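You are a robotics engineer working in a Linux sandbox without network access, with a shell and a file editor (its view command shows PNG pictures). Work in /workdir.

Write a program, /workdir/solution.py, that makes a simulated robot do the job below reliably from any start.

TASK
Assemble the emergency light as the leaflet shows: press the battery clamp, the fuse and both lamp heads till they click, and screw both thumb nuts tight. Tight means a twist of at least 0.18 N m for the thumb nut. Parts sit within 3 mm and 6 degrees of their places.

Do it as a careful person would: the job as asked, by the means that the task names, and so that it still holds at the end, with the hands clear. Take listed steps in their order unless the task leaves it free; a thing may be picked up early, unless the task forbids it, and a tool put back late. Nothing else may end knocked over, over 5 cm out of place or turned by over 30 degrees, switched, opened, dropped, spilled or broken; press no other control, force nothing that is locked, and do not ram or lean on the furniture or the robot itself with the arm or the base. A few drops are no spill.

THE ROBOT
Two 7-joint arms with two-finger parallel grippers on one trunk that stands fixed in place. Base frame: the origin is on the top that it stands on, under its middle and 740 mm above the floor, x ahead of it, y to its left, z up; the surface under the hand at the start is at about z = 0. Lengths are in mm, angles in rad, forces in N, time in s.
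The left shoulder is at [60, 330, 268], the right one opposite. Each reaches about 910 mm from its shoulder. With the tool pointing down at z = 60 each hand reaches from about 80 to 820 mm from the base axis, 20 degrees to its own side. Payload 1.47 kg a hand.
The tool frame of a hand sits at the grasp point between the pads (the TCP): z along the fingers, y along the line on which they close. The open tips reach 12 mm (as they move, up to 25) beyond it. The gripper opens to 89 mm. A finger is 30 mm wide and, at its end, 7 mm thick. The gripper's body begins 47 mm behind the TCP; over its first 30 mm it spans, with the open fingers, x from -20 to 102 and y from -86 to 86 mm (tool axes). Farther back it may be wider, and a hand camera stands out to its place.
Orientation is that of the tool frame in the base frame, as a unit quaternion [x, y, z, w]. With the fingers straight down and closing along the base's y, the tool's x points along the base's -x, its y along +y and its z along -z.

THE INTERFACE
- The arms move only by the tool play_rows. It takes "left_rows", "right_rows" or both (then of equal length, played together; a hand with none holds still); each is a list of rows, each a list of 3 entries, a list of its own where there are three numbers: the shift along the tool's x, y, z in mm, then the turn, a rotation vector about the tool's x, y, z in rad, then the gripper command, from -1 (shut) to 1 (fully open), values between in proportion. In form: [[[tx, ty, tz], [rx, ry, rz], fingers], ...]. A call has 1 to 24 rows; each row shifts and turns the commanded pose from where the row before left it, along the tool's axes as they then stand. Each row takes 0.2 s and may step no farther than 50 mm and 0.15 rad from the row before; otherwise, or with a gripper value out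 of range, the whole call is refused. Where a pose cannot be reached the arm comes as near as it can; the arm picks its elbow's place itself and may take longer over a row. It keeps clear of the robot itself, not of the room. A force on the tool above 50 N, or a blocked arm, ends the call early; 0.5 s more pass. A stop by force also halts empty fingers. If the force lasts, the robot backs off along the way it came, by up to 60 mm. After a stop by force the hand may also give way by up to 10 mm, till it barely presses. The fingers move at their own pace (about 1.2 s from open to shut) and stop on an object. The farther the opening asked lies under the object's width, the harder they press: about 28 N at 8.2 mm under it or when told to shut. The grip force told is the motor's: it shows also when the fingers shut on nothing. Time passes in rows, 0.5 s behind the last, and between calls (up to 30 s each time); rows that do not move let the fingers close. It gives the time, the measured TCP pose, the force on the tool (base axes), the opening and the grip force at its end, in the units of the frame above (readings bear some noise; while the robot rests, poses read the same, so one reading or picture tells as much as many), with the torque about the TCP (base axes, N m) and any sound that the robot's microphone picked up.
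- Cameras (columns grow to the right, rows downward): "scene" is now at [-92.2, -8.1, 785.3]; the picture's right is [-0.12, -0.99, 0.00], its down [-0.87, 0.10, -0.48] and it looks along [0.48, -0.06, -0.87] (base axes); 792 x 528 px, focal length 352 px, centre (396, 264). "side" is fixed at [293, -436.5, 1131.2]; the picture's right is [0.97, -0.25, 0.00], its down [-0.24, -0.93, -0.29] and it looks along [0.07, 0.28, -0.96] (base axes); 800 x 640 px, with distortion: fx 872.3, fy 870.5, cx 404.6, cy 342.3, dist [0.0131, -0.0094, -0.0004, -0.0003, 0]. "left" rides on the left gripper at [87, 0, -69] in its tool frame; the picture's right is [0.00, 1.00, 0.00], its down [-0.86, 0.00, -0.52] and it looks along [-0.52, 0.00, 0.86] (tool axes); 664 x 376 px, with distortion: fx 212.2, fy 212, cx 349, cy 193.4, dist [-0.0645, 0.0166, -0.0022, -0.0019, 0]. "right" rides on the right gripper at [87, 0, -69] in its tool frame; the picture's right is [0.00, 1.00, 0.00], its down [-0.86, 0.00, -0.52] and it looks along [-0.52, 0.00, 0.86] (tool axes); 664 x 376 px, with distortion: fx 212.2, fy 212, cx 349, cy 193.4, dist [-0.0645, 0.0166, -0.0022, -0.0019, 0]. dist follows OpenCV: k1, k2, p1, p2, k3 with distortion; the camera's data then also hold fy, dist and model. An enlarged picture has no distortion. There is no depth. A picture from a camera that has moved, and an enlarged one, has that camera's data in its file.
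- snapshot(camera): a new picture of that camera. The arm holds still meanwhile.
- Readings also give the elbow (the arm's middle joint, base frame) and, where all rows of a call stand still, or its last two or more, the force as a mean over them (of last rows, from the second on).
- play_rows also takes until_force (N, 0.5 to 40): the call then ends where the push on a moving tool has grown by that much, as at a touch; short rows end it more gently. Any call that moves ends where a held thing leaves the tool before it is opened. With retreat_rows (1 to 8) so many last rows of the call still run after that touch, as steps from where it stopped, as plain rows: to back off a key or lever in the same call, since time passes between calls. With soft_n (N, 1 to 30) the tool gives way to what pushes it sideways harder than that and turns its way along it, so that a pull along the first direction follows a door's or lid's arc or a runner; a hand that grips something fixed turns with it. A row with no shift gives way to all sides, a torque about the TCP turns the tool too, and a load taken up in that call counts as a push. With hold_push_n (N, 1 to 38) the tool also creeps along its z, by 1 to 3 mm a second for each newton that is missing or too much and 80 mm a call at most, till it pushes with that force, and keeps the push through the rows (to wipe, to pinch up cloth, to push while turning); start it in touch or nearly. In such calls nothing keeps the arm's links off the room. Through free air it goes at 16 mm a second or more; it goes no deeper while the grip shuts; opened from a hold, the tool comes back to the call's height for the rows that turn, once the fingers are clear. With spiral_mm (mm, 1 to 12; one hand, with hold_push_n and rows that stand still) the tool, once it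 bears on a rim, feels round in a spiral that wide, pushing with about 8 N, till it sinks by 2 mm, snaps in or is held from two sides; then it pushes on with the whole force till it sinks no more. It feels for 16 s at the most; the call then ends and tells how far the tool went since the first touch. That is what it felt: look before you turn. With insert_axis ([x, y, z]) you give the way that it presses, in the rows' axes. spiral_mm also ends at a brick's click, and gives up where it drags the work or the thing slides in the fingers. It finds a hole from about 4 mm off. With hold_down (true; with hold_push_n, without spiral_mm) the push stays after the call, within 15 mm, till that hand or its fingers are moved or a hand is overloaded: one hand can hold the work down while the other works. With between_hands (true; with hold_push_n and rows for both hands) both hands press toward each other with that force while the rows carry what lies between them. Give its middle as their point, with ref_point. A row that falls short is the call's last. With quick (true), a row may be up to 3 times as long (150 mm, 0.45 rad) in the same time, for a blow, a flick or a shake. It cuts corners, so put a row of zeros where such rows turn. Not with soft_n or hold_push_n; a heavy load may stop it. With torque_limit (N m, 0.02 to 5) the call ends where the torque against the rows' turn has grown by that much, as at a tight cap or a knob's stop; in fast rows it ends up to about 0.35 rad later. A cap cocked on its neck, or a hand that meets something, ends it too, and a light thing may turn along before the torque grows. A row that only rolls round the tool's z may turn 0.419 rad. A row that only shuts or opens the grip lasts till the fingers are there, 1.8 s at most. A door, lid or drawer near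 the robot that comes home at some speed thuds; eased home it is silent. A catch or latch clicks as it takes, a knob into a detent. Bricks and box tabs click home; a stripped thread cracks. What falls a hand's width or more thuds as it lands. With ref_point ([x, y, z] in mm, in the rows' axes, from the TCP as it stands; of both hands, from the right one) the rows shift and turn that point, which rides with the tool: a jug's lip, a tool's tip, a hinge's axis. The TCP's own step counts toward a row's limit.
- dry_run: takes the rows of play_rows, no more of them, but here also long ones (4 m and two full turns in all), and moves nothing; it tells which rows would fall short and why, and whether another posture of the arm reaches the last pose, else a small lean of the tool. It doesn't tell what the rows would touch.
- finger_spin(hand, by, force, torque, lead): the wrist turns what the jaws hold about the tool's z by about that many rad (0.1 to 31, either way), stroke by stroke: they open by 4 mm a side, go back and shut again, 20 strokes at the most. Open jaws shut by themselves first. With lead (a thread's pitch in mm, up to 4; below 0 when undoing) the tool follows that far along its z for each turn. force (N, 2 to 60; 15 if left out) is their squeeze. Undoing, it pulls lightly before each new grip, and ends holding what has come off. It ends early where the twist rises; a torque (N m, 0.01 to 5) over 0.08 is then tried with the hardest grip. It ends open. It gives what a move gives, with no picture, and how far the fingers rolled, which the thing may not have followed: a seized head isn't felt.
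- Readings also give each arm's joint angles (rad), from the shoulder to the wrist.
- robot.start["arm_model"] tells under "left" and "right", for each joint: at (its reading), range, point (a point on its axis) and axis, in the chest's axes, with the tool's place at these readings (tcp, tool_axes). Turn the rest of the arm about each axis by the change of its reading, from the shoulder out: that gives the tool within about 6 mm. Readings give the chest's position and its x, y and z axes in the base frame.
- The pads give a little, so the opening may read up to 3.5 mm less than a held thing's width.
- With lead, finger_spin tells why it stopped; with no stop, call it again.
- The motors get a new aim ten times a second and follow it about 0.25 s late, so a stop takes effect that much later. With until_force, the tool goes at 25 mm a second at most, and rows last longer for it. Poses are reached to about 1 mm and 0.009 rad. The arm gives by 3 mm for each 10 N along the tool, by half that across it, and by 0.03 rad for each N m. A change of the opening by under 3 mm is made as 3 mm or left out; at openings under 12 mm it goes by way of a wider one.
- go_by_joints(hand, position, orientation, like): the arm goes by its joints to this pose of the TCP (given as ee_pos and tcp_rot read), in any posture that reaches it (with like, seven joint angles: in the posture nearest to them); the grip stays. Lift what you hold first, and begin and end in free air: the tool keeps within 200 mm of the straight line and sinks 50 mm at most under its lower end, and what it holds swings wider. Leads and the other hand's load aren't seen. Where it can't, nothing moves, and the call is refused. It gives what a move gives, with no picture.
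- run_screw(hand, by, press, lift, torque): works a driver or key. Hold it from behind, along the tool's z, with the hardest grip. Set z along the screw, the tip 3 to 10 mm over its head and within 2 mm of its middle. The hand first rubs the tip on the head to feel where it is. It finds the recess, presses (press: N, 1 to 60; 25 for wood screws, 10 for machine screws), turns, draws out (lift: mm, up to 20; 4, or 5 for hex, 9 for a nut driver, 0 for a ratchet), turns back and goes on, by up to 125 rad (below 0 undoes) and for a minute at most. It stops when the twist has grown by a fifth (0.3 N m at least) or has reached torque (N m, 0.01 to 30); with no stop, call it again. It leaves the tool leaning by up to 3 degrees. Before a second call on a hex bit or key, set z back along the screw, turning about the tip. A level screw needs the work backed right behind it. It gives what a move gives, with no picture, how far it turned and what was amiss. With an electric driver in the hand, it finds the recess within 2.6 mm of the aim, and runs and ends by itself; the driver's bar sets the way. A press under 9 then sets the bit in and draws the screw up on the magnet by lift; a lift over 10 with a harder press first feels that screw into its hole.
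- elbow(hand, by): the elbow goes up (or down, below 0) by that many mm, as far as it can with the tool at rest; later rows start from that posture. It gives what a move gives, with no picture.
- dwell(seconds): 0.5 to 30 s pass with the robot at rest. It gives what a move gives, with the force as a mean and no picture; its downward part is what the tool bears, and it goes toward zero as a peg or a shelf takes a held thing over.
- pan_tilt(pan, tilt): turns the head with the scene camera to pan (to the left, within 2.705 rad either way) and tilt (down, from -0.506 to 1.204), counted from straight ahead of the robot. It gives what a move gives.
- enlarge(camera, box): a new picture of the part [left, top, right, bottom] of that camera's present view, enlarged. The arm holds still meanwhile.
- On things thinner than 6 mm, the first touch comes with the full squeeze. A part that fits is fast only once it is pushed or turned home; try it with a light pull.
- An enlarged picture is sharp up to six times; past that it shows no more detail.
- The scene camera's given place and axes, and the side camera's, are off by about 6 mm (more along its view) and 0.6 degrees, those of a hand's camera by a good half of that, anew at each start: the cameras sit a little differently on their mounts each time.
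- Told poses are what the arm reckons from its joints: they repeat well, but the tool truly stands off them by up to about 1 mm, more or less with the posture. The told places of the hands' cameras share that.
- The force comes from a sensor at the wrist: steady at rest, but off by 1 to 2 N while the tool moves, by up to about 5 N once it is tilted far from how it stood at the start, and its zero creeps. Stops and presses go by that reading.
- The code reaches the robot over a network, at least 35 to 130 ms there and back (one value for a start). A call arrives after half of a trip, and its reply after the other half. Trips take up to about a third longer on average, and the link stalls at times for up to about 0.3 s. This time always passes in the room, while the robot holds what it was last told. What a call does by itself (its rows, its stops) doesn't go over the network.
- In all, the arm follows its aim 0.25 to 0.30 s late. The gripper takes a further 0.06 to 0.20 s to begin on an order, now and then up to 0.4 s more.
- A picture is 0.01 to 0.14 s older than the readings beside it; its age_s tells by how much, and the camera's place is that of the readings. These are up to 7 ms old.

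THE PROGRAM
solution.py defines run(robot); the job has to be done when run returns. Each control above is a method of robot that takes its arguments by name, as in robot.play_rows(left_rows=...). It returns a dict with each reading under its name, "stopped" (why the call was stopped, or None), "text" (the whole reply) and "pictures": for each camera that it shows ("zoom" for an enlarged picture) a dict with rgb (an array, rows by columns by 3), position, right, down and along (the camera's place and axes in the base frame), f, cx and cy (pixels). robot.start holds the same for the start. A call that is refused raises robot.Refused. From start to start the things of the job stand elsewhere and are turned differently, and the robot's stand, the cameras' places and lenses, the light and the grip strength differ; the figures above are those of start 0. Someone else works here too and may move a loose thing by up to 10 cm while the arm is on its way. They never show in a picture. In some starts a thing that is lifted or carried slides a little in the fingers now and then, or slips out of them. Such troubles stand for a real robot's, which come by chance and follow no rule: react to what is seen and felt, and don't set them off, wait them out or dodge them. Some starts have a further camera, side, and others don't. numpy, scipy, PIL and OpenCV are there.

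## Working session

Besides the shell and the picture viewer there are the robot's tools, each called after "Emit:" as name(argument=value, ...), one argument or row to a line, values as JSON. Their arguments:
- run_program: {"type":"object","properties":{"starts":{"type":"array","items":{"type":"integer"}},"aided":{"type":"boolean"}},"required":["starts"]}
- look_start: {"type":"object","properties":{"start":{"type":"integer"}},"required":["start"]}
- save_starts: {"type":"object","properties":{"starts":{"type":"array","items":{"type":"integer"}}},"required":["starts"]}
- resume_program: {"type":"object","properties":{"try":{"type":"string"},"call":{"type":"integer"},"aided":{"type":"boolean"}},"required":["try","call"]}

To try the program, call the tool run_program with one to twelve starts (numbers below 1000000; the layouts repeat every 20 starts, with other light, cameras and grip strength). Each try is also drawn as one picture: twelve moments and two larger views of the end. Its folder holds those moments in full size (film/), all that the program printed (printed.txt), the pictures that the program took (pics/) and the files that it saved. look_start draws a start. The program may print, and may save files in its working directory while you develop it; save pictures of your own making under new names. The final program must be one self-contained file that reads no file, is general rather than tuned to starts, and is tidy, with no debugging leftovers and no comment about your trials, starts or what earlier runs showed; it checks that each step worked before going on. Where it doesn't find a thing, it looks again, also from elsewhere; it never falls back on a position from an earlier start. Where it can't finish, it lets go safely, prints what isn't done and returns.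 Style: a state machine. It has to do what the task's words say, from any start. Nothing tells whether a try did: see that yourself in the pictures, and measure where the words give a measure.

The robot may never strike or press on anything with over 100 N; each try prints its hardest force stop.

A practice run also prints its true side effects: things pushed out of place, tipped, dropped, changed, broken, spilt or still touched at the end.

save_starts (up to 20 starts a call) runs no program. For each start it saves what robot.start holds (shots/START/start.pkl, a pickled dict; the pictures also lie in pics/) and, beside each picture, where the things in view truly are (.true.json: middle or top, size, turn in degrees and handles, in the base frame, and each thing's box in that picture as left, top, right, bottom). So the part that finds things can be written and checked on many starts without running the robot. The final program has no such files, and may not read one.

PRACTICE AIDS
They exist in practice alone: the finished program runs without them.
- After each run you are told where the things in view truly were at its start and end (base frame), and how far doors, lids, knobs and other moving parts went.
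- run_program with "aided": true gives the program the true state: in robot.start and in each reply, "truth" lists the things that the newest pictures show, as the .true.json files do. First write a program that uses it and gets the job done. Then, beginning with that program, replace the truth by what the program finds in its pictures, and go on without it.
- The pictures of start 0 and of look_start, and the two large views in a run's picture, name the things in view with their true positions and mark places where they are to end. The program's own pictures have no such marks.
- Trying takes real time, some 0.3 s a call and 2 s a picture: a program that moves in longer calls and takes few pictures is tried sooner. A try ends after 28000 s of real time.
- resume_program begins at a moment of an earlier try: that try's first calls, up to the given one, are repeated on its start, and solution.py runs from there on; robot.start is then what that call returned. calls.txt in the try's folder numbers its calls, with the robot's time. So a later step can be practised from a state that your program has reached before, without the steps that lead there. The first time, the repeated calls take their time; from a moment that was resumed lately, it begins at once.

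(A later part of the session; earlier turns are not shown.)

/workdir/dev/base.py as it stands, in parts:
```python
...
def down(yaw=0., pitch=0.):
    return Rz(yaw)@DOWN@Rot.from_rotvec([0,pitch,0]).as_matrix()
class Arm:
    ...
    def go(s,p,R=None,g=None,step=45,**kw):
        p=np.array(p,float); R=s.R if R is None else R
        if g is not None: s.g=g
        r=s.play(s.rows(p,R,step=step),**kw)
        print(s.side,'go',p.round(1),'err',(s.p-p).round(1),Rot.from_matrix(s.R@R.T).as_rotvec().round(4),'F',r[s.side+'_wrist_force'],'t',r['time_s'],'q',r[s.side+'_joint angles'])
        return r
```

View /workdir/runs/002_start2/pics/002_zoom.png

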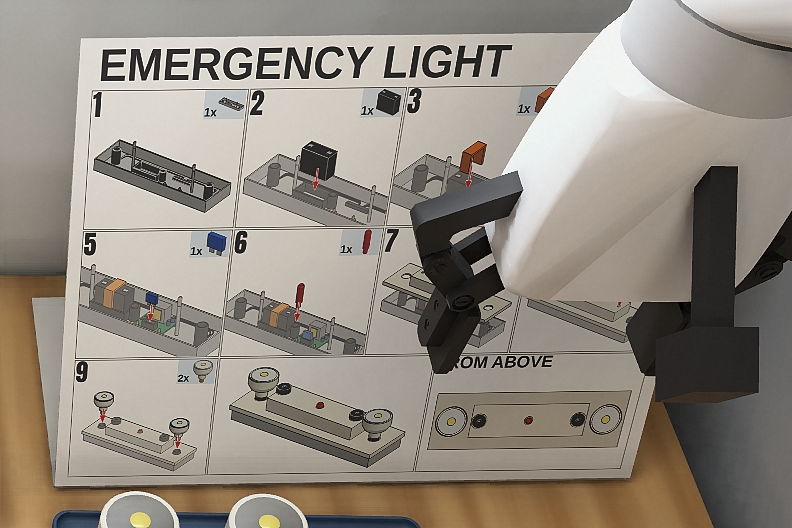

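View /workdir/runs/002_start2/pics/011_zoom.png

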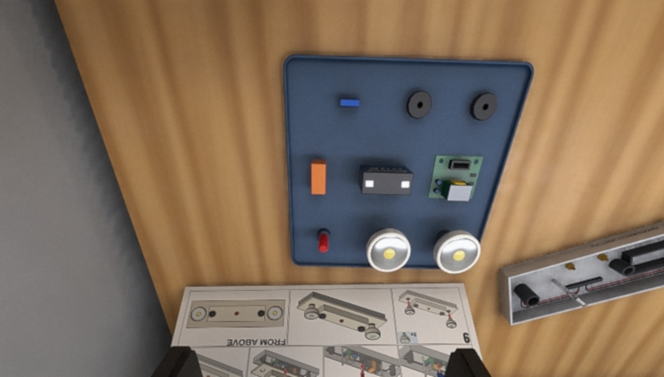

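```bash
cd /workdir; cat > dev/cam.py <<'EOF'
import numpy as np, json, cv2, pickle
from PIL import Image
def load(path):
    c=json.load(open(path.replace('.png','.json')))
    for k in ('position','right','down','along'): c[k]=np.array(c[k],float)
    c['rgb']=np.array(Image.open(path).convert('RGB'))
    return c
def proj(c,P):
    P=np.asarray(P,float); d=P-c['position']
    z=d@c['along']; x=d@c['right']/z; y=d@c['down']/z
    if 'dist' in c:
        k1,k2,p1,p2,k3=c['dist']; r2=x*x+y*y; s=1+k1*r2+k2*r2*r2+k3*r2**3
        x,y=x*s+2*p1*x*y+p2*(r2+2*x*x), y*s+p1*(r2+2*y*y)+2*p2*x*y
    return np.stack([c['f']*x+c['cx'],c.get('fy',c['f'])*y+c['cy']],-1)
def ray(c,uv):
    uv=np.asarray(uv,float)
    x=(uv[...,0]-c['cx'])/c['f']; y=(uv[...,1]-c['cy'])/c.get('fy',c['f'])
    if 'dist' in c:
        k1,k2,p1,p2,k3=c['dist']; x0,y0=x,y
        for _ in range(20):
            r2=x*x+y*y; s=1+k1*r2+k2*r2*r2+k3*r2**3
            x,y=(x0-2*p1*x*y-p2*(r2+2*x*x))/s,(y0-p1*(r2+2*y*y)-2*p2*x*y)/s
    return x[...,None]*c['right']+y[...,None]*c['down']+c['along']
def onz(c,uv,z):
    d=ray(c,uv); t=(z-c['position'][2])/d[...,2]
    return c['position']+d*t[...,None]
def ortho(c,x0,x1,y0,y1,z,res):
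    X,Y=np.meshgrid(np.arange(x1,x0,-res),np.arange(y1,y0,-res),indexing='ij')
    uv=proj(c,np.stack([X,Y,np.full_like(X,z,dtype=float)],-1)).astype(np.float32)
    return cv2.remap(c['rgb'],uv[...,0],uv[...,1],cv2.INTER_LINEAR)
def sheet(ims,cols,path):
    h=max(i.shape[0] for i in ims); w=max(i.shape[1] for i in ims)
    rows=(len(ims)+cols-1)//cols
    W=np.zeros((rows*h,cols*w,3),np.uint8)
    for k,i in enumerate(ims): W[(k//cols)*h:(k//cols)*h+i.shape[0],(k%cols)*w:(k%cols)*w+i.shape[1]]=i
    Image.fromarray(W).save(path)
EOF
python3 -c "
import sys; sys.path.insert(0,'dev')
from cam import *
ims=[]
for s in (0,2,7,9,11,12,15,16,18):
    c=load(f'shots/{s}/pics/000_scene.png')
    o=ortho(c,-200,900,-900,900,0,3.0).copy()
    for y in range(-800,900,200):
        cv2.line(o,(int((900-y)/3),0),(int((900-y)/3),400),(255,255,0),1); cv2.putText(o,str(y),(int((900-y)/3),12),0,0.4,(255,0,0))
    for x in range(0,900,200):
        cv2.line(o,(0,int((900-x)/3)),(600,int((900-x)/3)),(255,255,0),1); cv2.putText(o,str(x),(0,int((900-x)/3)),0,0.4,(255,0,0))
    ims.append(o)
sheet(ims,3,'tmp/a.png')
for s in range(20):
    st=pickle.load(open(f'shots/{s}/start.pkl','rb'))
    print(s,st['left_elbow'],st['right_elbow'],st['right_joint angles'],st['pictures']['side']['position'])
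"
```

```text
0 [126.0, 287.0, 555.0] [85.9, -173.9, 520.1] [-1.602, -0.717, 0.421, 2.416, 0.278, 1.405, 1.822] [ 293.  -436.5 1131.2]
1 [83.1, 315.9, 563.9] [31.1, -222.0, 543.9] [-0.997, -0.504, 0.714, 2.265, 0.335, 1.288, 2.697] [  35.7   41.3 1109.2]
2 [44.1, 401.0, 557.1] [71.1, -470.0, 530.0] [1.377, -0.6, -0.801, 2.138, -0.421, 1.459, -2.419] [ -36.9 -161.6 1097.4]
3 [77.0, 329.0, 565.0] [76.1, -460.1, 535.0] [1.401, -0.562, -0.813, 2.103, -0.401, 1.456, -2.421] [  20.7  -15.5 1129.1]
4 [75.1, 332.1, 564.9] [57.0, -491.1, 518.9] [1.33, -0.691, -0.742, 2.122, -0.445, 1.567, -2.426] [-179.1 -478.4  914.6]
5 [58.9, 347.2, 565.0] [66.0, -480.9, 523.9] [1.353, -0.641, -0.822, 2.246, -0.463, 1.388, -2.41] [ 153.5   -8.  1143.7]
6 [54.9, 345.1, 565.2] [22.0, -448.8, 538.1] [1.084, -0.588, -0.424, 2.142, -0.23, 1.548, -2.412] [ -32.   -40.4 1096.6]
7 [70.1, 312.9, 565.0] [41.9, -229.0, 547.2] [-1.07, -0.476, 0.663, 2.089, 0.29, 1.443, 2.641] [ 212.2 -102.8 1186.1]
8 [69.2, 338.0, 565.0] [45.0, -505.0, 508.0] [1.297, -0.759, -0.696, 2.105, -0.461, 1.656, -2.431] [ -31.6 -177.  1087.4]
9 [42.9, 402.8, 556.1] [71.1, -475.1, 528.0] [1.368, -0.606, -0.873, 2.309, -0.473, 1.285, -2.405] [-93.6 389.5 970.8]
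10 [127.1, 289.0, 555.0] [19.9, -539.0, 476.0] [1.227, -0.932, -0.674, 2.253, -0.524, 1.681, -2.421] [  16.5  -18.5 1119.2]
11 [113.0, 301.0, 560.1] [40.9, -505.9, 507.0] [1.271, -0.763, -0.719, 2.199, -0.473, 1.566, -2.431] [-173.6  551.8 1248.5]
12 [126.9, 286.1, 555.1] [4.0, -478.0, 520.1] [1.07, -0.719, -0.429, 2.218, -0.278, 1.595, -2.409] [-263.2  568.7  704.8]
13 [50.0, 387.1, 559.9] [58.8, -496.0, 514.9] [1.333, -0.7, -0.815, 2.285, -0.497, 1.401, -2.4] [ -19.4 -132.3 1101.2]
14 [76.0, 336.1, 565.1] [67.0, -480.9, 524.9] [1.361, -0.641, -0.812, 2.208, -0.457, 1.426, -2.407] [  67.7 -259.1 1091.6]
15 [196.0, 260.2, 523.9] [33.1, -220.1, 543.2] [-1.025, -0.508, 0.714, 2.304, 0.34, 1.253, 2.655] [7.000e-01 4.457e+02 8.947e+02]
16 [114.1, 293.1, 558.9] [93.8, -170.9, 517.0] [-1.635, -0.733, 0.461, 2.45, 0.307, 1.381, 1.799] [ 188.8 -211.7 1174.9]
17 [46.2, 362.0, 564.0] [48.9, -503.0, 509.9] [1.292, -0.737, -0.792, 2.311, -0.506, 1.419, -2.41] [-285.9  559.8  699.1]
18 [106.0, 306.0, 561.1] [78.9, -468.9, 530.9] [1.36, -0.536, -1.168, 2.126, -0.515, 1.281, -2.735] [  28.5 -152.  1113. ]
19 [49.1, 388.1, 559.9] [78.9, -456.9, 537.0] [1.4, -0.541, -0.871, 2.238, -0.422, 1.299, -2.416] [-157.6  402.5  929. ]
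```

View /workdir/tmp/a.png

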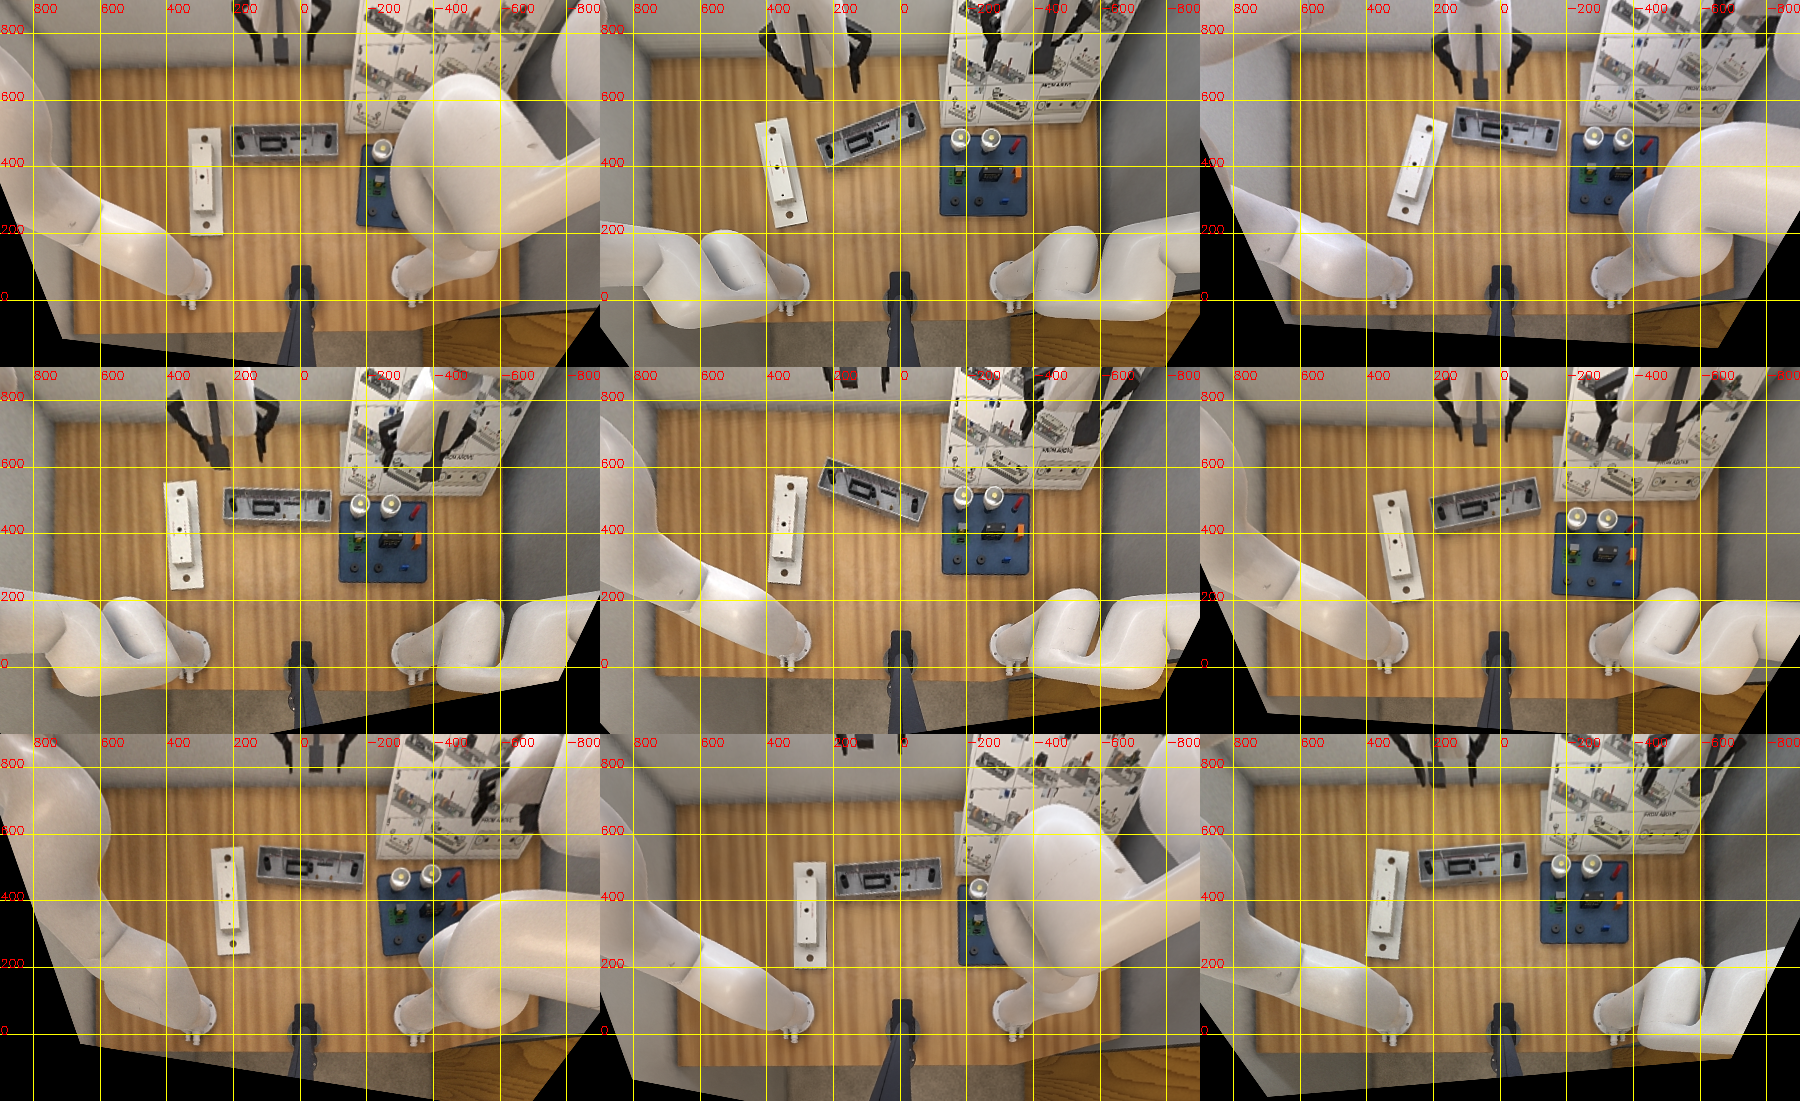

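```bash
cd /workdir; cat >> dev/base.py <<'EOF'
class Kin:
    def __init__(s,start,side):
        m=start['arm_model'][side]; s.q0=np.array(m['at']); s.rng=np.array(m['range'])
        off=np.array([0,0,268.]); s.pt=np.array(m['point'])+off; s.ax=np.array(m['axis']); s.ax/=np.linalg.norm(s.ax,axis=1)[:,None]
        s.tcp=np.array(m['tcp'])+off; s.R0=np.array(m['tool_axes']).T
    def fk(s,q):
        R=np.eye(3); t=np.zeros(3); pts=[]; axs=[]
        for i in range(7):
            pts.append(R@s.pt[i]+t); axs.append(R@s.ax[i])
            Ri=Rot.from_rotvec(s.ax[i]*(q[i]-s.q0[i])).as_matrix()
            t=R@(s.pt[i]-Ri@s.pt[i])+t; R=R@Ri
        return R@s.tcp+t,R@s.R0,np.array(pts),np.array(axs)
    def planar(s,p,R):
        from scipy.optimize import least_squares
        best=None
        a=math.atan2(p[1]-s.pt[0][1],p[0]-s.pt[0][0])*s.ax[0][2]
        for q7 in (-2,0,2):
            def res(q):
                pp,RR,_,_=s.fk(q)
                return np.r_[(pp-p)/100,Rot.from_matrix(RR@R.T).as_rotvec(),0.05*q[2]]
            o=least_squares(res,[a,0,0,1.5,0,1.4,q7],bounds=(s.rng[:,0],s.rng[:,1]))
            if best is None or o.cost<best.cost: best=o
        return best.x,best.cost
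def joint(A,p,R):
    p=np.array(p,float)
    k=Kin(A.r.start,A.side); q,c=k.planar(p,R)
    r=A.r.go_by_joints(hand=A.side,position=p.tolist(),orientation=Rot.from_matrix(R).as_quat().tolist(),like=q.tolist()); A.ctx['last']=r
    print(A.side,'joint',p,'want',q.round(2),round(c,5),'got',r[A.side+'_joint angles'],'err',(A.p-p).round(1),r['stopped'],r['time_s'],r[A.side+'_elbow'])
    return r
def proj(c,P):
    P=np.asarray(P,float); d=P-c['position']
    z=d@c['along']; x=d@c['right']/z; y=d@c['down']/z
    if 'dist' in c:
        k1,k2,p1,p2,k3=c['dist']; r2=x*x+y*y; s=1+k1*r2+k2*r2*r2+k3*r2**3
        x,y=x*s+2*p1*x*y+p2*(r2+2*x*x), y*s+p1*(r2+2*y*y)+2*p2*x*y
    return np.stack([c['f']*x+c['cx'],c.get('fy',c['f'])*y+c['cy']],-1)
EOF
python3 -c "
import sys,pickle; sys.path.insert(0,'dev')
from base import *
st=pickle.load(open('shots/6/start.pkl','rb'))
k=Kin(st,'right'); print(k.fk(k.q0)[:2]); print(k.fk(np.zeros(7))[2].round(1),k.fk(np.zeros(7))[0],k.fk(np.zeros(7))[1].round(2))
for p in ([300,-300,250],[385,-330,30],[240,-355,15],[240,-200,15],[480,80,60],[480,200,60]):
  for y in (90,180,270):
    q,c=k.planar(np.array(p,float),down(np.radians(y))); print(p,y,q.round(2),round(c,5),k.fk(q)[2][3].round())
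"
```

```text
(array([ 346.6, -182. ,  359.1]), array([[-1.e+00, -1.e-04,  1.e-04],
       [-1.e-04,  1.e+00, -4.e-04],
       [-1.e-04, -4.e-04, -1.e+00]]))
[[  60.  -330.   268. ]
 [  60.  -330.   268. ]
 [  60.  -330.   561. ]
 [ 112.5 -329.9  561. ]
 [  34.9 -330.   903.5]
 [  34.9 -330.   903.5]
 [ -41.1 -330.  1000.5]] [ -41.10639524 -330.04208289 1150.30801453] [[-1. -0. -0.]
 [ 0. -1.  0.]
 [-0.  0.  1.]]
[300, -300, 250] 90 [ 0.12 -0.85  0.    2.65 -0.    1.34  1.7 ] 0.0 [-124. -353.  501.]
[300, -300, 250] 180 [ 0.12 -0.85 -0.    2.65 -0.    1.34  0.12] 0.0 [-124. -353.  501.]
[300, -300, 250] 270 [ 0.12 -0.85 -0.    2.65 -0.    1.34 -1.45] 0.0 [-124. -353.  501.]
[385, -330, 30] 90 [ 0.   -0.03 -0.    2.77 -0.    0.4   1.57] 0.0 [ 105. -330.  562.]
[385, -330, 30] 180 [ 0.   -0.03  0.    2.77 -0.    0.4   0.  ] 0.0 [ 105. -330.  562.]
[385, -330, 30] 270 [ 0.   -0.03  0.    2.77 -0.    0.4  -1.57] 0.0 [ 105. -330.  562.]
[240, -355, 15] 90 [ 0.49 -0.67 -1.1   3.16 -1.11  0.68  2.08] 0.00171 [ -61. -448.  513.]
[240, -355, 15] 180 [-0.77 -0.67  1.1   3.16  1.11  0.68 -0.78] 0.00171 [ -25. -183.  512.]
[240, -355, 15] 270 [-0.77 -0.67  1.1   3.16  1.11  0.68 -2.36] 0.00172 [ -25. -182.  512.]
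[240, -200, 15] 90 [ 0.63 -0.29 -0.    3.12 -0.    0.31  2.2 ] 0.0 [  33. -349.  564.]
[240, -200, 15] 180 [ 0.63 -0.29  0.    3.12 -0.    0.31  0.63] 0.0 [  33. -349.  564.]
[240, -200, 15] 270 [ 0.63 -0.29  0.    3.12 -0.    0.31 -0.95] 0.0 [  33. -349.  564.]
[480, 80, 60] 90 [ 0.77  0.59 -0.    1.73  0.    0.83  2.34] 0.0 [ 208. -186.  482.]
[480, 80, 60] 180 [ 0.77  0.59 -0.    1.73  0.    0.83  0.77] 0.0 [ 208. -185.  482.]
[480, 80, 60] 270 [ 0.77  0.59  0.    1.73  0.    0.82 -0.8 ] 0.0 [ 208. -186.  482.]
[480, 200, 60] 90 [ 0.9   0.91 -0.    1.17  0.    1.06  2.47] 0.0 [ 224. -123.  406.]
[480, 200, 60] 180 [0.9  0.91 0.   1.17 0.   1.06 0.9 ] 0.0 [ 224. -123.  406.]
[480, 200, 60] 270 [ 0.9   0.91  0.    1.17  0.    1.06 -0.67] 0.0 [ 224. -123.  407.]
```

```bash
cd /workdir; cat >> dev/base.py <<'EOF'
CAMP=np.array([87.,0,-69]); 
def camof(A):
    c0=A.r.start['pictures'][A.side]; p0=np.array(A.r.start[A.side+'_ee_pos']); R0=Rot.from_quat(A.r.start[A.side+'_tcp_rot']).as_matrix()
    T=A.R@R0.T
    c=dict(c0); c['position']=A.p+T@(c0['position']-p0)
    for k in ('right','down','along'): c[k]=T@c0[k]
    return c
def zoom(A,P,rad,name=None):
    c=camof(A); P=np.array(P,float); u=proj(c,P); z=(P-c['position'])@c['along']
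    H,W=c['rgb'].shape[:2]
    h=min(max(rad*c['f']/z,H/12),H/2); w=h*W/H
    x=min(max(u[0],w),W-w); y=min(max(u[1],h),H-h)
    r=A.r.enlarge(camera=A.side,box=[x-w,y-h,x+w,y+h]); z=r['pictures']['zoom']
    if name:
        Image.fromarray(z['rgb']).save(name+'.png'); json.dump({k:(v.tolist() if hasattr(v,'tolist') else v) for k,v in z.items() if k!='rgb'},open(name+'.json','w'))
    return z
def camto(A,c,R,**kw):
    return A.go(np.array(c,float)-R@CAMP,R,**kw)
EOF
cat dev/base.py > solution.py; cat >> solution.py <<'EOF'
def run(robot):
    ctx={'last':robot.start}
    L=Arm(robot,'left',ctx); R=Arm(robot,'right',ctx)
    d=np.radians
    joint(L,[380,250,300],down(d(-180)))
    joint(R,[300,-80,300],down(d(180)))
    r=robot.enlarge(camera='scene',box=[455,125,615,240])
    for b in ([460,140,560,205],[520,140,620,205],[460,180,560,245],[520,180,620,245]):
        r=robot.enlarge(camera='scene',box=b)
    parts=dict(nut=[310,-155,11],board=[385,-165,18],lamp=[463,-160,33],battery=[385,-255,26],clamp=[385,-332,20],plunger=[463,-325,29],fuse=[310,-300,14])
    # top views
    for n,P in parts.items():
        camto(R,[P[0]+10,P[1],190],down(d(180)))
        zoom(R,P,35,n+'_top')
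    # oblique views
    for i,(c,yaw,pitch) in enumerate([([480,-240,170],180,0),([385,-400,160],90,0),([385,-80,160],270,0),([385,-200,160],270,0)]):
        camto(R,[c[0],c[1],220],down(d(yaw),pitch))
        camto(R,c,down(d(yaw),pitch))
        cam=camof(R)
        for n,P in parts.items():
            u=proj(cam,P)
            if 20<u[0]<644 and 20<u[1]<330: zoom(R,P,38,f'{n}_v{i}')
    R.go([330,-220,280],down(d(180)))
    # housing
    for i,y in enumerate((190,115,40,-30)):
        camto(L,[510,y,220],down(d(-180)))
        zoom(L,[503,y,20],55,f'house_top{i}')
    camto(L,[590,79,190],down(d(-180)))
    for i,y in enumerate((170,79,-10)): zoom(L,[503,y,20],55,f'house_far{i}')
    L.go([450,100,230],down(d(-90)))
    L.go([450,100,230],down(d(-10)))
    camto(L,[400,79,190],down(d(-10)))
    for i,y in enumerate((170,79,-10)): zoom(L,[503,y,20],55,f'house_near{i}')
    L.go([420,300,230],down(d(-90)))
    for i,x in enumerate((490,385,280)):
        camto(L,[x,342+(x-385)*0.158+10,220],down(d(-90)))
        zoom(L,[x,342+(x-385)*0.158,20],60,f'cover_top{i}')
    camto(L,[385,480,150],down(d(-90)))
    for i,x in enumerate((470,300)): zoom(L,[x,342+(x-385)*0.158,20],60,f'cover_side{i}')
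EOF
```

```text
(no output)
```

Emit:
run_program(
  starts=[6],
)

```text
start 6: the program ran to its end; ended at 75 s after 83 calls; force stops 0; side effects: none; picture: runs/003_start6/film.png
truly, at the start (base frame, mm): emergency light housing middle [505.0, 79.0, 37.0], turned -94.0 degrees; backup battery middle [385.0, -255.0, 26.0], turned -90.0 degrees; charger board middle [385.0, -165.0, 18.0], turned -90.0 degrees; test plunger middle [463.0, -325.0, 29.0], turned -90.0 degrees; light cover middle [385.0, 342.0, 18.0], turned 9.0 degrees; battery clamp middle [385.0, -332.0, 20.0], turned -90.0 degrees; blade fuse middle [310.0, -300.0, 14.0], turned -90.0 degrees; thumb nut middle [310.0, -155.0, 11.0], turned -90.0 degrees; lamp head middle [463.0, -160.0, 33.0], turned -90.0 degrees; thumb nut middle [310.0, -225.0, 11.0], turned -90.0 degrees; lamp head middle [463.0, -245.0, 33.0], turned -90.0 degrees; light parts tray middle [390.0, -240.0, 10.0], turned -90.0 degrees; emergency light leaflet middle [622.0, -320.0, 133.0], turned -90.0 degrees
truly, at the end (base frame, mm): emergency light housing middle [505.0, 79.0, 37.0], turned -94.0 degrees; backup battery middle [385.0, -255.0, 26.0], turned -90.0 degrees; charger board middle [385.0, -165.0, 18.0], turned -90.0 degrees; test plunger middle [463.0, -325.0, 29.0], turned -90.0 degrees; light cover middle [385.0, 342.0, 18.0], turned 9.0 degrees; battery clamp middle [385.0, -332.0, 20.0], turned -90.0 degrees; blade fuse middle [310.0, -300.0, 14.0], turned -90.0 degrees; thumb nut middle [310.0, -155.0, 11.0], turned -90.0 degrees; lamp head middle [463.0, -160.0, 33.0], turned -90.0 degrees; thumb nut middle [310.0, -225.0, 11.0], turned -90.0 degrees; lamp head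 middle [463.0, -245.0, 33.0], turned -90.0 degrees; light parts tray middle [390.0, -240.0, 10.0], turned -90.0 degrees; emergency light leaflet middle [622.0, -320.0, 133.0], turned -90.0 degrees
014 -0.0057] F [-0.4, 0.0, 0.1] t 37.3 q [0.845, -0.117, -0.382, 2.604, -0.077, 0.649, -1.04]
right go [ 385. -287.  151.] err [-0.6  0.2 -0.5] [ 0.0028 -0.      0.    ] F [-0.1, 0.1, 0.1] t 41.5 q [0.681, -0.442, -0.545, 2.646, -0.283, 0.899, -1.213]
right go [ 385. -287.   91.] err [ 0.7 -0.2  0.4] [0.0042 0.0014 0.    ] F [0.5, 0.0, 0.1] t 42.5 q [0.707, -0.272, -0.607, 2.719, -0.246, 0.665, -1.257]
right go [ 330. -220.  280.] err [-0.6  0.2 -0.2] [-0.002 -0.002  0.004] F [0.0, 0.0, 0.0] t 47.6 q [0.443, -0.654, -0.04, 2.464, -0.028, 1.33, 0.414]
left go [423. 190. 151.] err [0.4 0.3 0.4] [0.002 0.004 0.002] F [0.0, -0.1, 0.2] t 49.1 q [0.241, -0.161, 0.126, 2.449, 0.024, 0.855, 0.349]
left go [423. 115. 151.] err [ 0.  -0.6 -0.1] [0.004 0.    0.002] F [0.3, -0.4, 0.0] t 50.4 q [0.311, -0.054, 0.225, 2.337, 0.012, 0.859, 0.529]
left go [423.  40. 151.] err [-0.3  0.   0.4] [-0.006 -0.    -0.004] F [0.0, -0.2, -0.4] t 51.8 q [0.38, 0.077, 0.297, 2.189, -0.024, 0.876, 0.688]
left go [423. -30. 151.] err [-0.6  0.9  0. ] [ 0.004  0.    -0.   ] F [0.1, -0.1, 0.1] t 53.2 q [0.466, 0.23, 0.335, 1.998, -0.096, 0.929, 0.85]
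left go [503.  79. 121.] err [ 0.4 -0.9 -0.4] [-0.002 -0.    -0.002] F [0.0, -0.1, 0.0] t 54.9 q [0.293, 0.269, 0.236, 2.037, -0.082, 0.845, 0.572]
left go [450. 100. 230.] err [-0.1  0.7 -0.6] [-0.0028 -0.      0.0014] F [0.2, -0.1, 0.0] t 58.8 q [0.351, -0.058, 0.176, 2.103, 0.016, 1.094, 2.093]
left go [450. 100. 230.] err [-0.2 -0.1  1.2] [ 0.0015 -0.0062  0.0063] F [0.1, -0.2, 0.2] t 63.3 q [-1.265, -1.126, 1.241, 2.007, 1.03, 1.648, 2.742]
left go [485.7  63.9 121. ] err [-1.2 -0.8 -0.5] [ 0.002  -0.0002 -0.0097] F [0.2, -0.1, 0.1] t 64.7 q [-1.379, -1.229, 1.513, 1.969, 1.23, 1.489, 2.756]
left go [420. 300. 230.] err [-0.5  0.  -1.5] [-0.0085 -0.      0.0057] F [-0.3, -0.1, 0.0] t 68.2 q [-1.239, -0.878, 1.033, 2.346, 0.742, 1.408, 1.007]
left go [490.  281.6 151. ] err [0.6 0.3 0.2] [ 0.0028  0.0057 -0.0028] F [-0.1, 0.0, 0.1] t 69.4 q [-1.536, -0.775, 1.466, 2.231, 0.845, 1.183, 1.051]
left go [385. 265. 151.] err [-0.3  0.1 -0.6] [ 0.0028 -0.0057 -0.0028] F [0.2, 0.1, 0.2] t 71.0 q [-1.058, -0.944, 1.141, 2.573, 0.888, 1.246, 1.051]
left go [280.  248.4 151. ] err [ 0.1 -0.8  0.4] [ 0.0042 -0.0014  0.0057] F [0.3, 0.3, 0.1] t 72.6 q [-0.646, -1.271, 0.913, 2.84, 0.862, 1.459, 1.171]
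left go [385. 393.  81.] err [ 0.3 -0.8 -0.5] [-0.0042  0.0071  0.0028] F [0.2, 0.0, 0.4] t 74.5 q [-1.47, -0.651, 1.34, 2.655, 0.873, 0.887, 0.737]
```

```bash
cd /workdir; ls runs/003_start6 runs/003_start6/* | grep -v json | tr '\n' ' '; head -14 runs/003_start6/printed.txt; python3 -c "
import sys,glob; sys.path.insert(0,'dev')
from cam import *
f=sorted(glob.glob('runs/003_start6/pics/*zoom.png'))
sheet([load(x)['rgb'] for x in f[1:5]],2,'tmp/a.png')
"
```

```text
runs/003_start6/battery_top.png runs/003_start6/battery_v0.png runs/003_start6/battery_v1.png runs/003_start6/battery_v2.png runs/003_start6/battery_v3.png runs/003_start6/board_top.png runs/003_start6/board_v0.png runs/003_start6/board_v1.png runs/003_start6/board_v2.png runs/003_start6/calls.txt runs/003_start6/clamp_top.png runs/003_start6/clamp_v0.png runs/003_start6/clamp_v1.png runs/003_start6/clamp_v2.png runs/003_start6/clamp_v3.png runs/003_start6/cover_side0.png runs/003_start6/cover_side1.png runs/003_start6/cover_top0.png runs/003_start6/cover_top1.png runs/003_start6/cover_top2.png runs/003_start6/film.png runs/003_start6/fuse_top.png runs/003_start6/fuse_v0.png runs/003_start6/fuse_v1.png runs/003_start6/fuse_v2.png runs/003_start6/fuse_v3.png runs/003_start6/house_far0.png runs/003_start6/house_far1.png runs/003_start6/house_far2.png runs/003_start6/house_near0.png runs/003_start6/house_near1.png runs/003_start6/house_near2.png runs/003_start6/house_top0.png runs/003_start6/house_top1.png runs/003_start6/house_top2.png runs/003_start6/house_top3.png runs/003_start6/lamp_top.png runs/003_start6/lamp_v0.png runs/003_start6/lamp_v1.png runs/003_start6/lamp_v2.png runs/003_start6/nut_top.png runs/003_start6/nut_v0.png runs/003_start6/nut_v1.png runs/003_start6/nut_v2.png runs/003_start6/plunger_top.png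 runs/003_start6/plunger_v0.png runs/003_start6/plunger_v1.png runs/003_start6/plunger_v2.png runs/003_start6/plunger_v3.png runs/003_start6/printed.txt runs/003_start6/solution.py  runs/003_start6: battery_top.png battery_v0.png battery_v1.png battery_v2.png battery_v3.png board_top.png board_v0.png board_v1.png board_v2.png calls.txt clamp_top.png clamp_v0.png clamp_v1.png clamp_v2.png clamp_v3.png cover_side0.png cover_side1.png cover_top0.png cover_top1.png cover_top2.png film film.png fuse_top.png fuse_v0.png fuse_v1.png fuse_v2.png fuse_v3.png house_far0.png house_far1.png house_far2.png house_near0.png house_near1.png house_near2.png house_top0.png house_top1.png house_top2.png house_top3.png lamp_top.png lamp_v0.png lamp_v1.png lamp_v2.png nut_top.png nut_v0.png nut_v1.png nut_v2.png pics plunger_top.png plunger_v0.png plunger_v1.png plunger_v2.png plunger_v3.png printed.txt solution.py  runs/003_start6/film: 00_0s.png 01_9s.png 02_15s.png 03_21s.png 04_28s.png 05_36s.png 06_48s.png 07_53s.png 08_59s.png 09_65s.png 10_71s.png 11_75s.png  runs/003_start6/pics: 000_left.png 000_right.png 000_scene.png 000_side.png 004_zoom.png 005_zoom.png 006_zoom.png 007_zoom.png 008_zoom.png 010_zoom.png 012_zoom.png 014_zoom.png 017_zoom.png 019_zoom.png 021_zoom.png 023_zoom.png 027_zoom.png 028_zoom.png 029_zoom.png 030_zoom.png 031_zoom.png 032_zoom.png 033_zoom.png 037_zoom.png 038_zoom.png 039_zoom.png 040_zoom.png 041_zoom.png 042_zoom.png 043_zoom.png 047_zoom.png 048_zoom.png 049_zoom.png 050_zoom.png 051_zoom.png 052_zoom.png 053_zoom.png 057_zoom.png 058_zoom.png 059_zoom.png 060_zoom.png 064_zoom.png 066_zoom.png 068_zoom.png 071_zoom.png 073_zoom.png 074_zoom.png 075_zoom.png 081_zoom.png 082_zoom.png 083_zoom.png 086_zoom.png 089_zoom.png 091_zoom.png 093_zoom.png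 094_zoom.png left joint [380. 250. 300.] want [ 0.25 -0.51 -0.    2.31 -0.    1.34  0.25] 0.0 got [0.209, -0.511, 0.028, 2.311, 0.014, 1.34, 0.234] err [-0.1 -0.1  0.2] None 4.0 [-36.0, 348.9, 549.1]
right joint [300. -80. 300.] want [ 0.81 -0.45  0.    2.27  0.    1.33  0.81] 0.0 got [0.777, -0.452, 0.024, 2.267, 0.01, 1.326, 0.794] err [-0.2 -0.1  0.1] None 8.5 [1.1, -386.1, 555.0]
right go [ 233. -155.  121.] err [-0.4 -0.5 -0.1] [-0.    -0.002  0.002] F [0.0, 0.1, 0.2] t 10.7 q [0.777, -0.675, 0.017, 2.948, 0.014, 0.867, 0.78]
right go [ 308. -165.  121.] err [ 0.8 -0.2  0. ] [ 0.     0.002 -0.006] F [-0.1, 0.1, 0.0] t 12.1 q [0.67, -0.428, -0.091, 2.787, -0.052, 0.784, 0.63]
right go [ 386. -160.  121.] err [-0.3  0.6  0.1] [-0.002  0.002  0.006] F [-0.1, 0.2, -0.1] t 13.4 q [0.635, -0.173, -0.154, 2.562, -0.04, 0.752, 0.508]
right go [ 308. -255.  121.] err [-0.1  0.3 -1.2] [-0.    -0.004 -0.002] F [0.1, 0.1, -0.1] t 15.1 q [0.513, -0.62, -0.243, 2.908, -0.19, 0.845, 0.442]
right go [ 308. -332.  121.] err [-0.8  0.1  0.2] [ 0.002 -0.002 -0.002] F [0.0, 0.4, -0.1] t 16.5 q [0.33, -0.709, -0.386, 2.934, -0.316, 0.901, 0.232]
right go [ 386. -325.  121.] err [ 0.3  0.2 -0.2] [-0.004  0.008 -0.002] F [-0.2, 0.0, 0.1] t 17.9 q [0.443, -0.342, -0.438, 2.69, -0.208, 0.782, 0.178]
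right go [ 233. -300.  121.] err [-0.2 -0.9 -1.2] [ 0.002 -0.006 -0.002] F [-0.2, -0.1, -0.1] t 19.6 q [0.347, -1.173, -0.241, 3.138, -0.241, 1.169, 0.349]
right go [ 393. -240.  151.] err [ 0.2  1.1 -0.2] [0.    0.008 0.006] F [0.0, 0.1, 0.0] t 21.4 q [0.56, -0.319, -0.29, 2.588, -0.115, 0.873, 0.351]
right go [ 393. -240.  101.] err [ 0.4 -0.5  1.1] [ 0.002 -0.004 -0.002] F [0.0, 0.2, 0.4] t 22.5 q [0.557, -0.213, -0.304, 2.663, -0.099, 0.681, 0.339]
right go [ 385. -313.  151.] err [-0.2  0.7  0.6] [ 0.0014 -0.0042 -0.0028] F [0.3, 0.1, -0.1] t 27.6 q [0.23, -0.4, -0.176, 2.662, -0.087, 0.871, 1.696]
right go [ 385. -313.   91.] err [-0.2 -0.2 -0.9] [0.     0.0028 0.0028] F [-0.3, 0.3, 0.1] t 28.7 q [0.229, -0.237, -0.187, 2.733, -0.072, 0.648, 1.674]
right go [ 385. -167.  151.] err [ 0.  -0.5  1.1] [-0.0014 -0.0014  0.0057] F [0.1, 0.0, -0.1] t 36.2 q [0.838, -0.269, -0.367, 2.536, -0.131, 0.86, -1.009]
```

View /workdir/tmp/a.png

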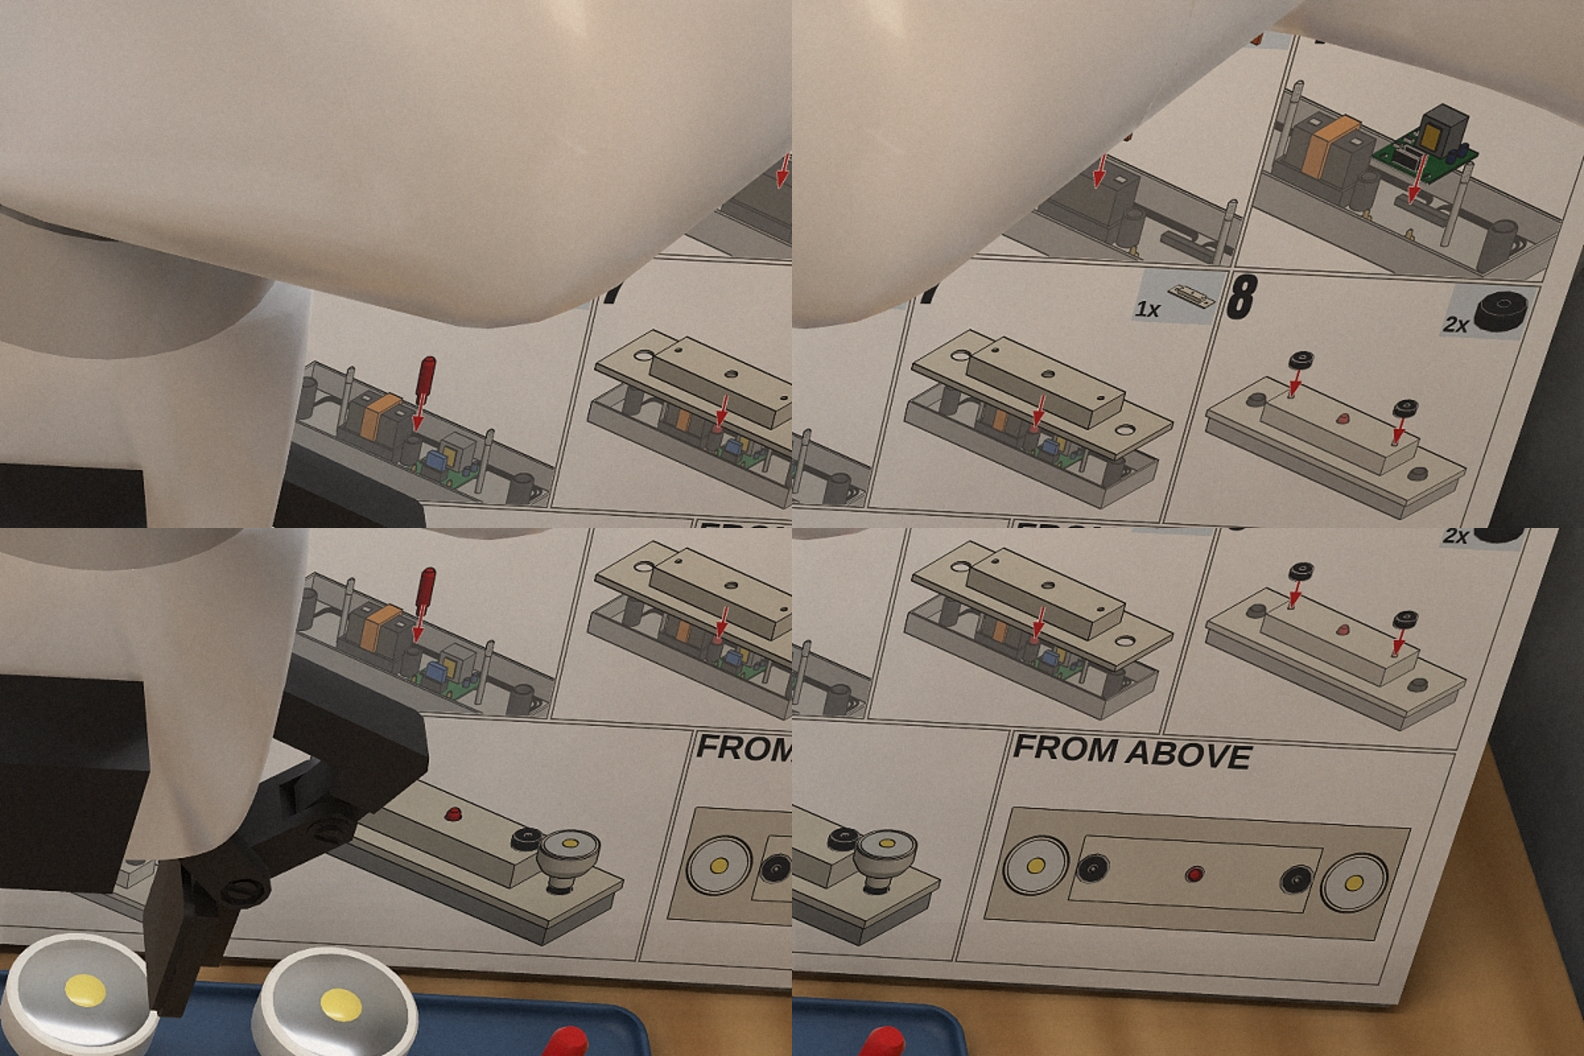

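```bash
cd /workdir; python3 -c "
import sys,glob; sys.path.insert(0,'dev')
from cam import *
d='runs/003_start6/'
sheet([load(d+x+'.png')['rgb'] for x in ['house_top0','house_top1','house_top2','house_top3','house_far0','house_far1','house_far2','house_near0','house_near1','house_near2']],2,'tmp/a.png')
sheet([load(d+x+'.png')['rgb'][:,100:564] for x in ['battery_top','battery_v0','battery_v1','battery_v3','board_top','board_v0','board_v1','board_v2','clamp_top','clamp_v0','clamp_v1','clamp_v3']],4,'tmp/b.png')
sheet([load(d+x+'.png')['rgb'][:,100:564] for x in ['fuse_top','fuse_v0','fuse_v1','fuse_v3','plunger_top','plunger_v0','plunger_v2','plunger_v3','lamp_top','lamp_v1','nut_top','nut_v0']],4,'tmp/c.png')
"
```

```text
(no output)
```

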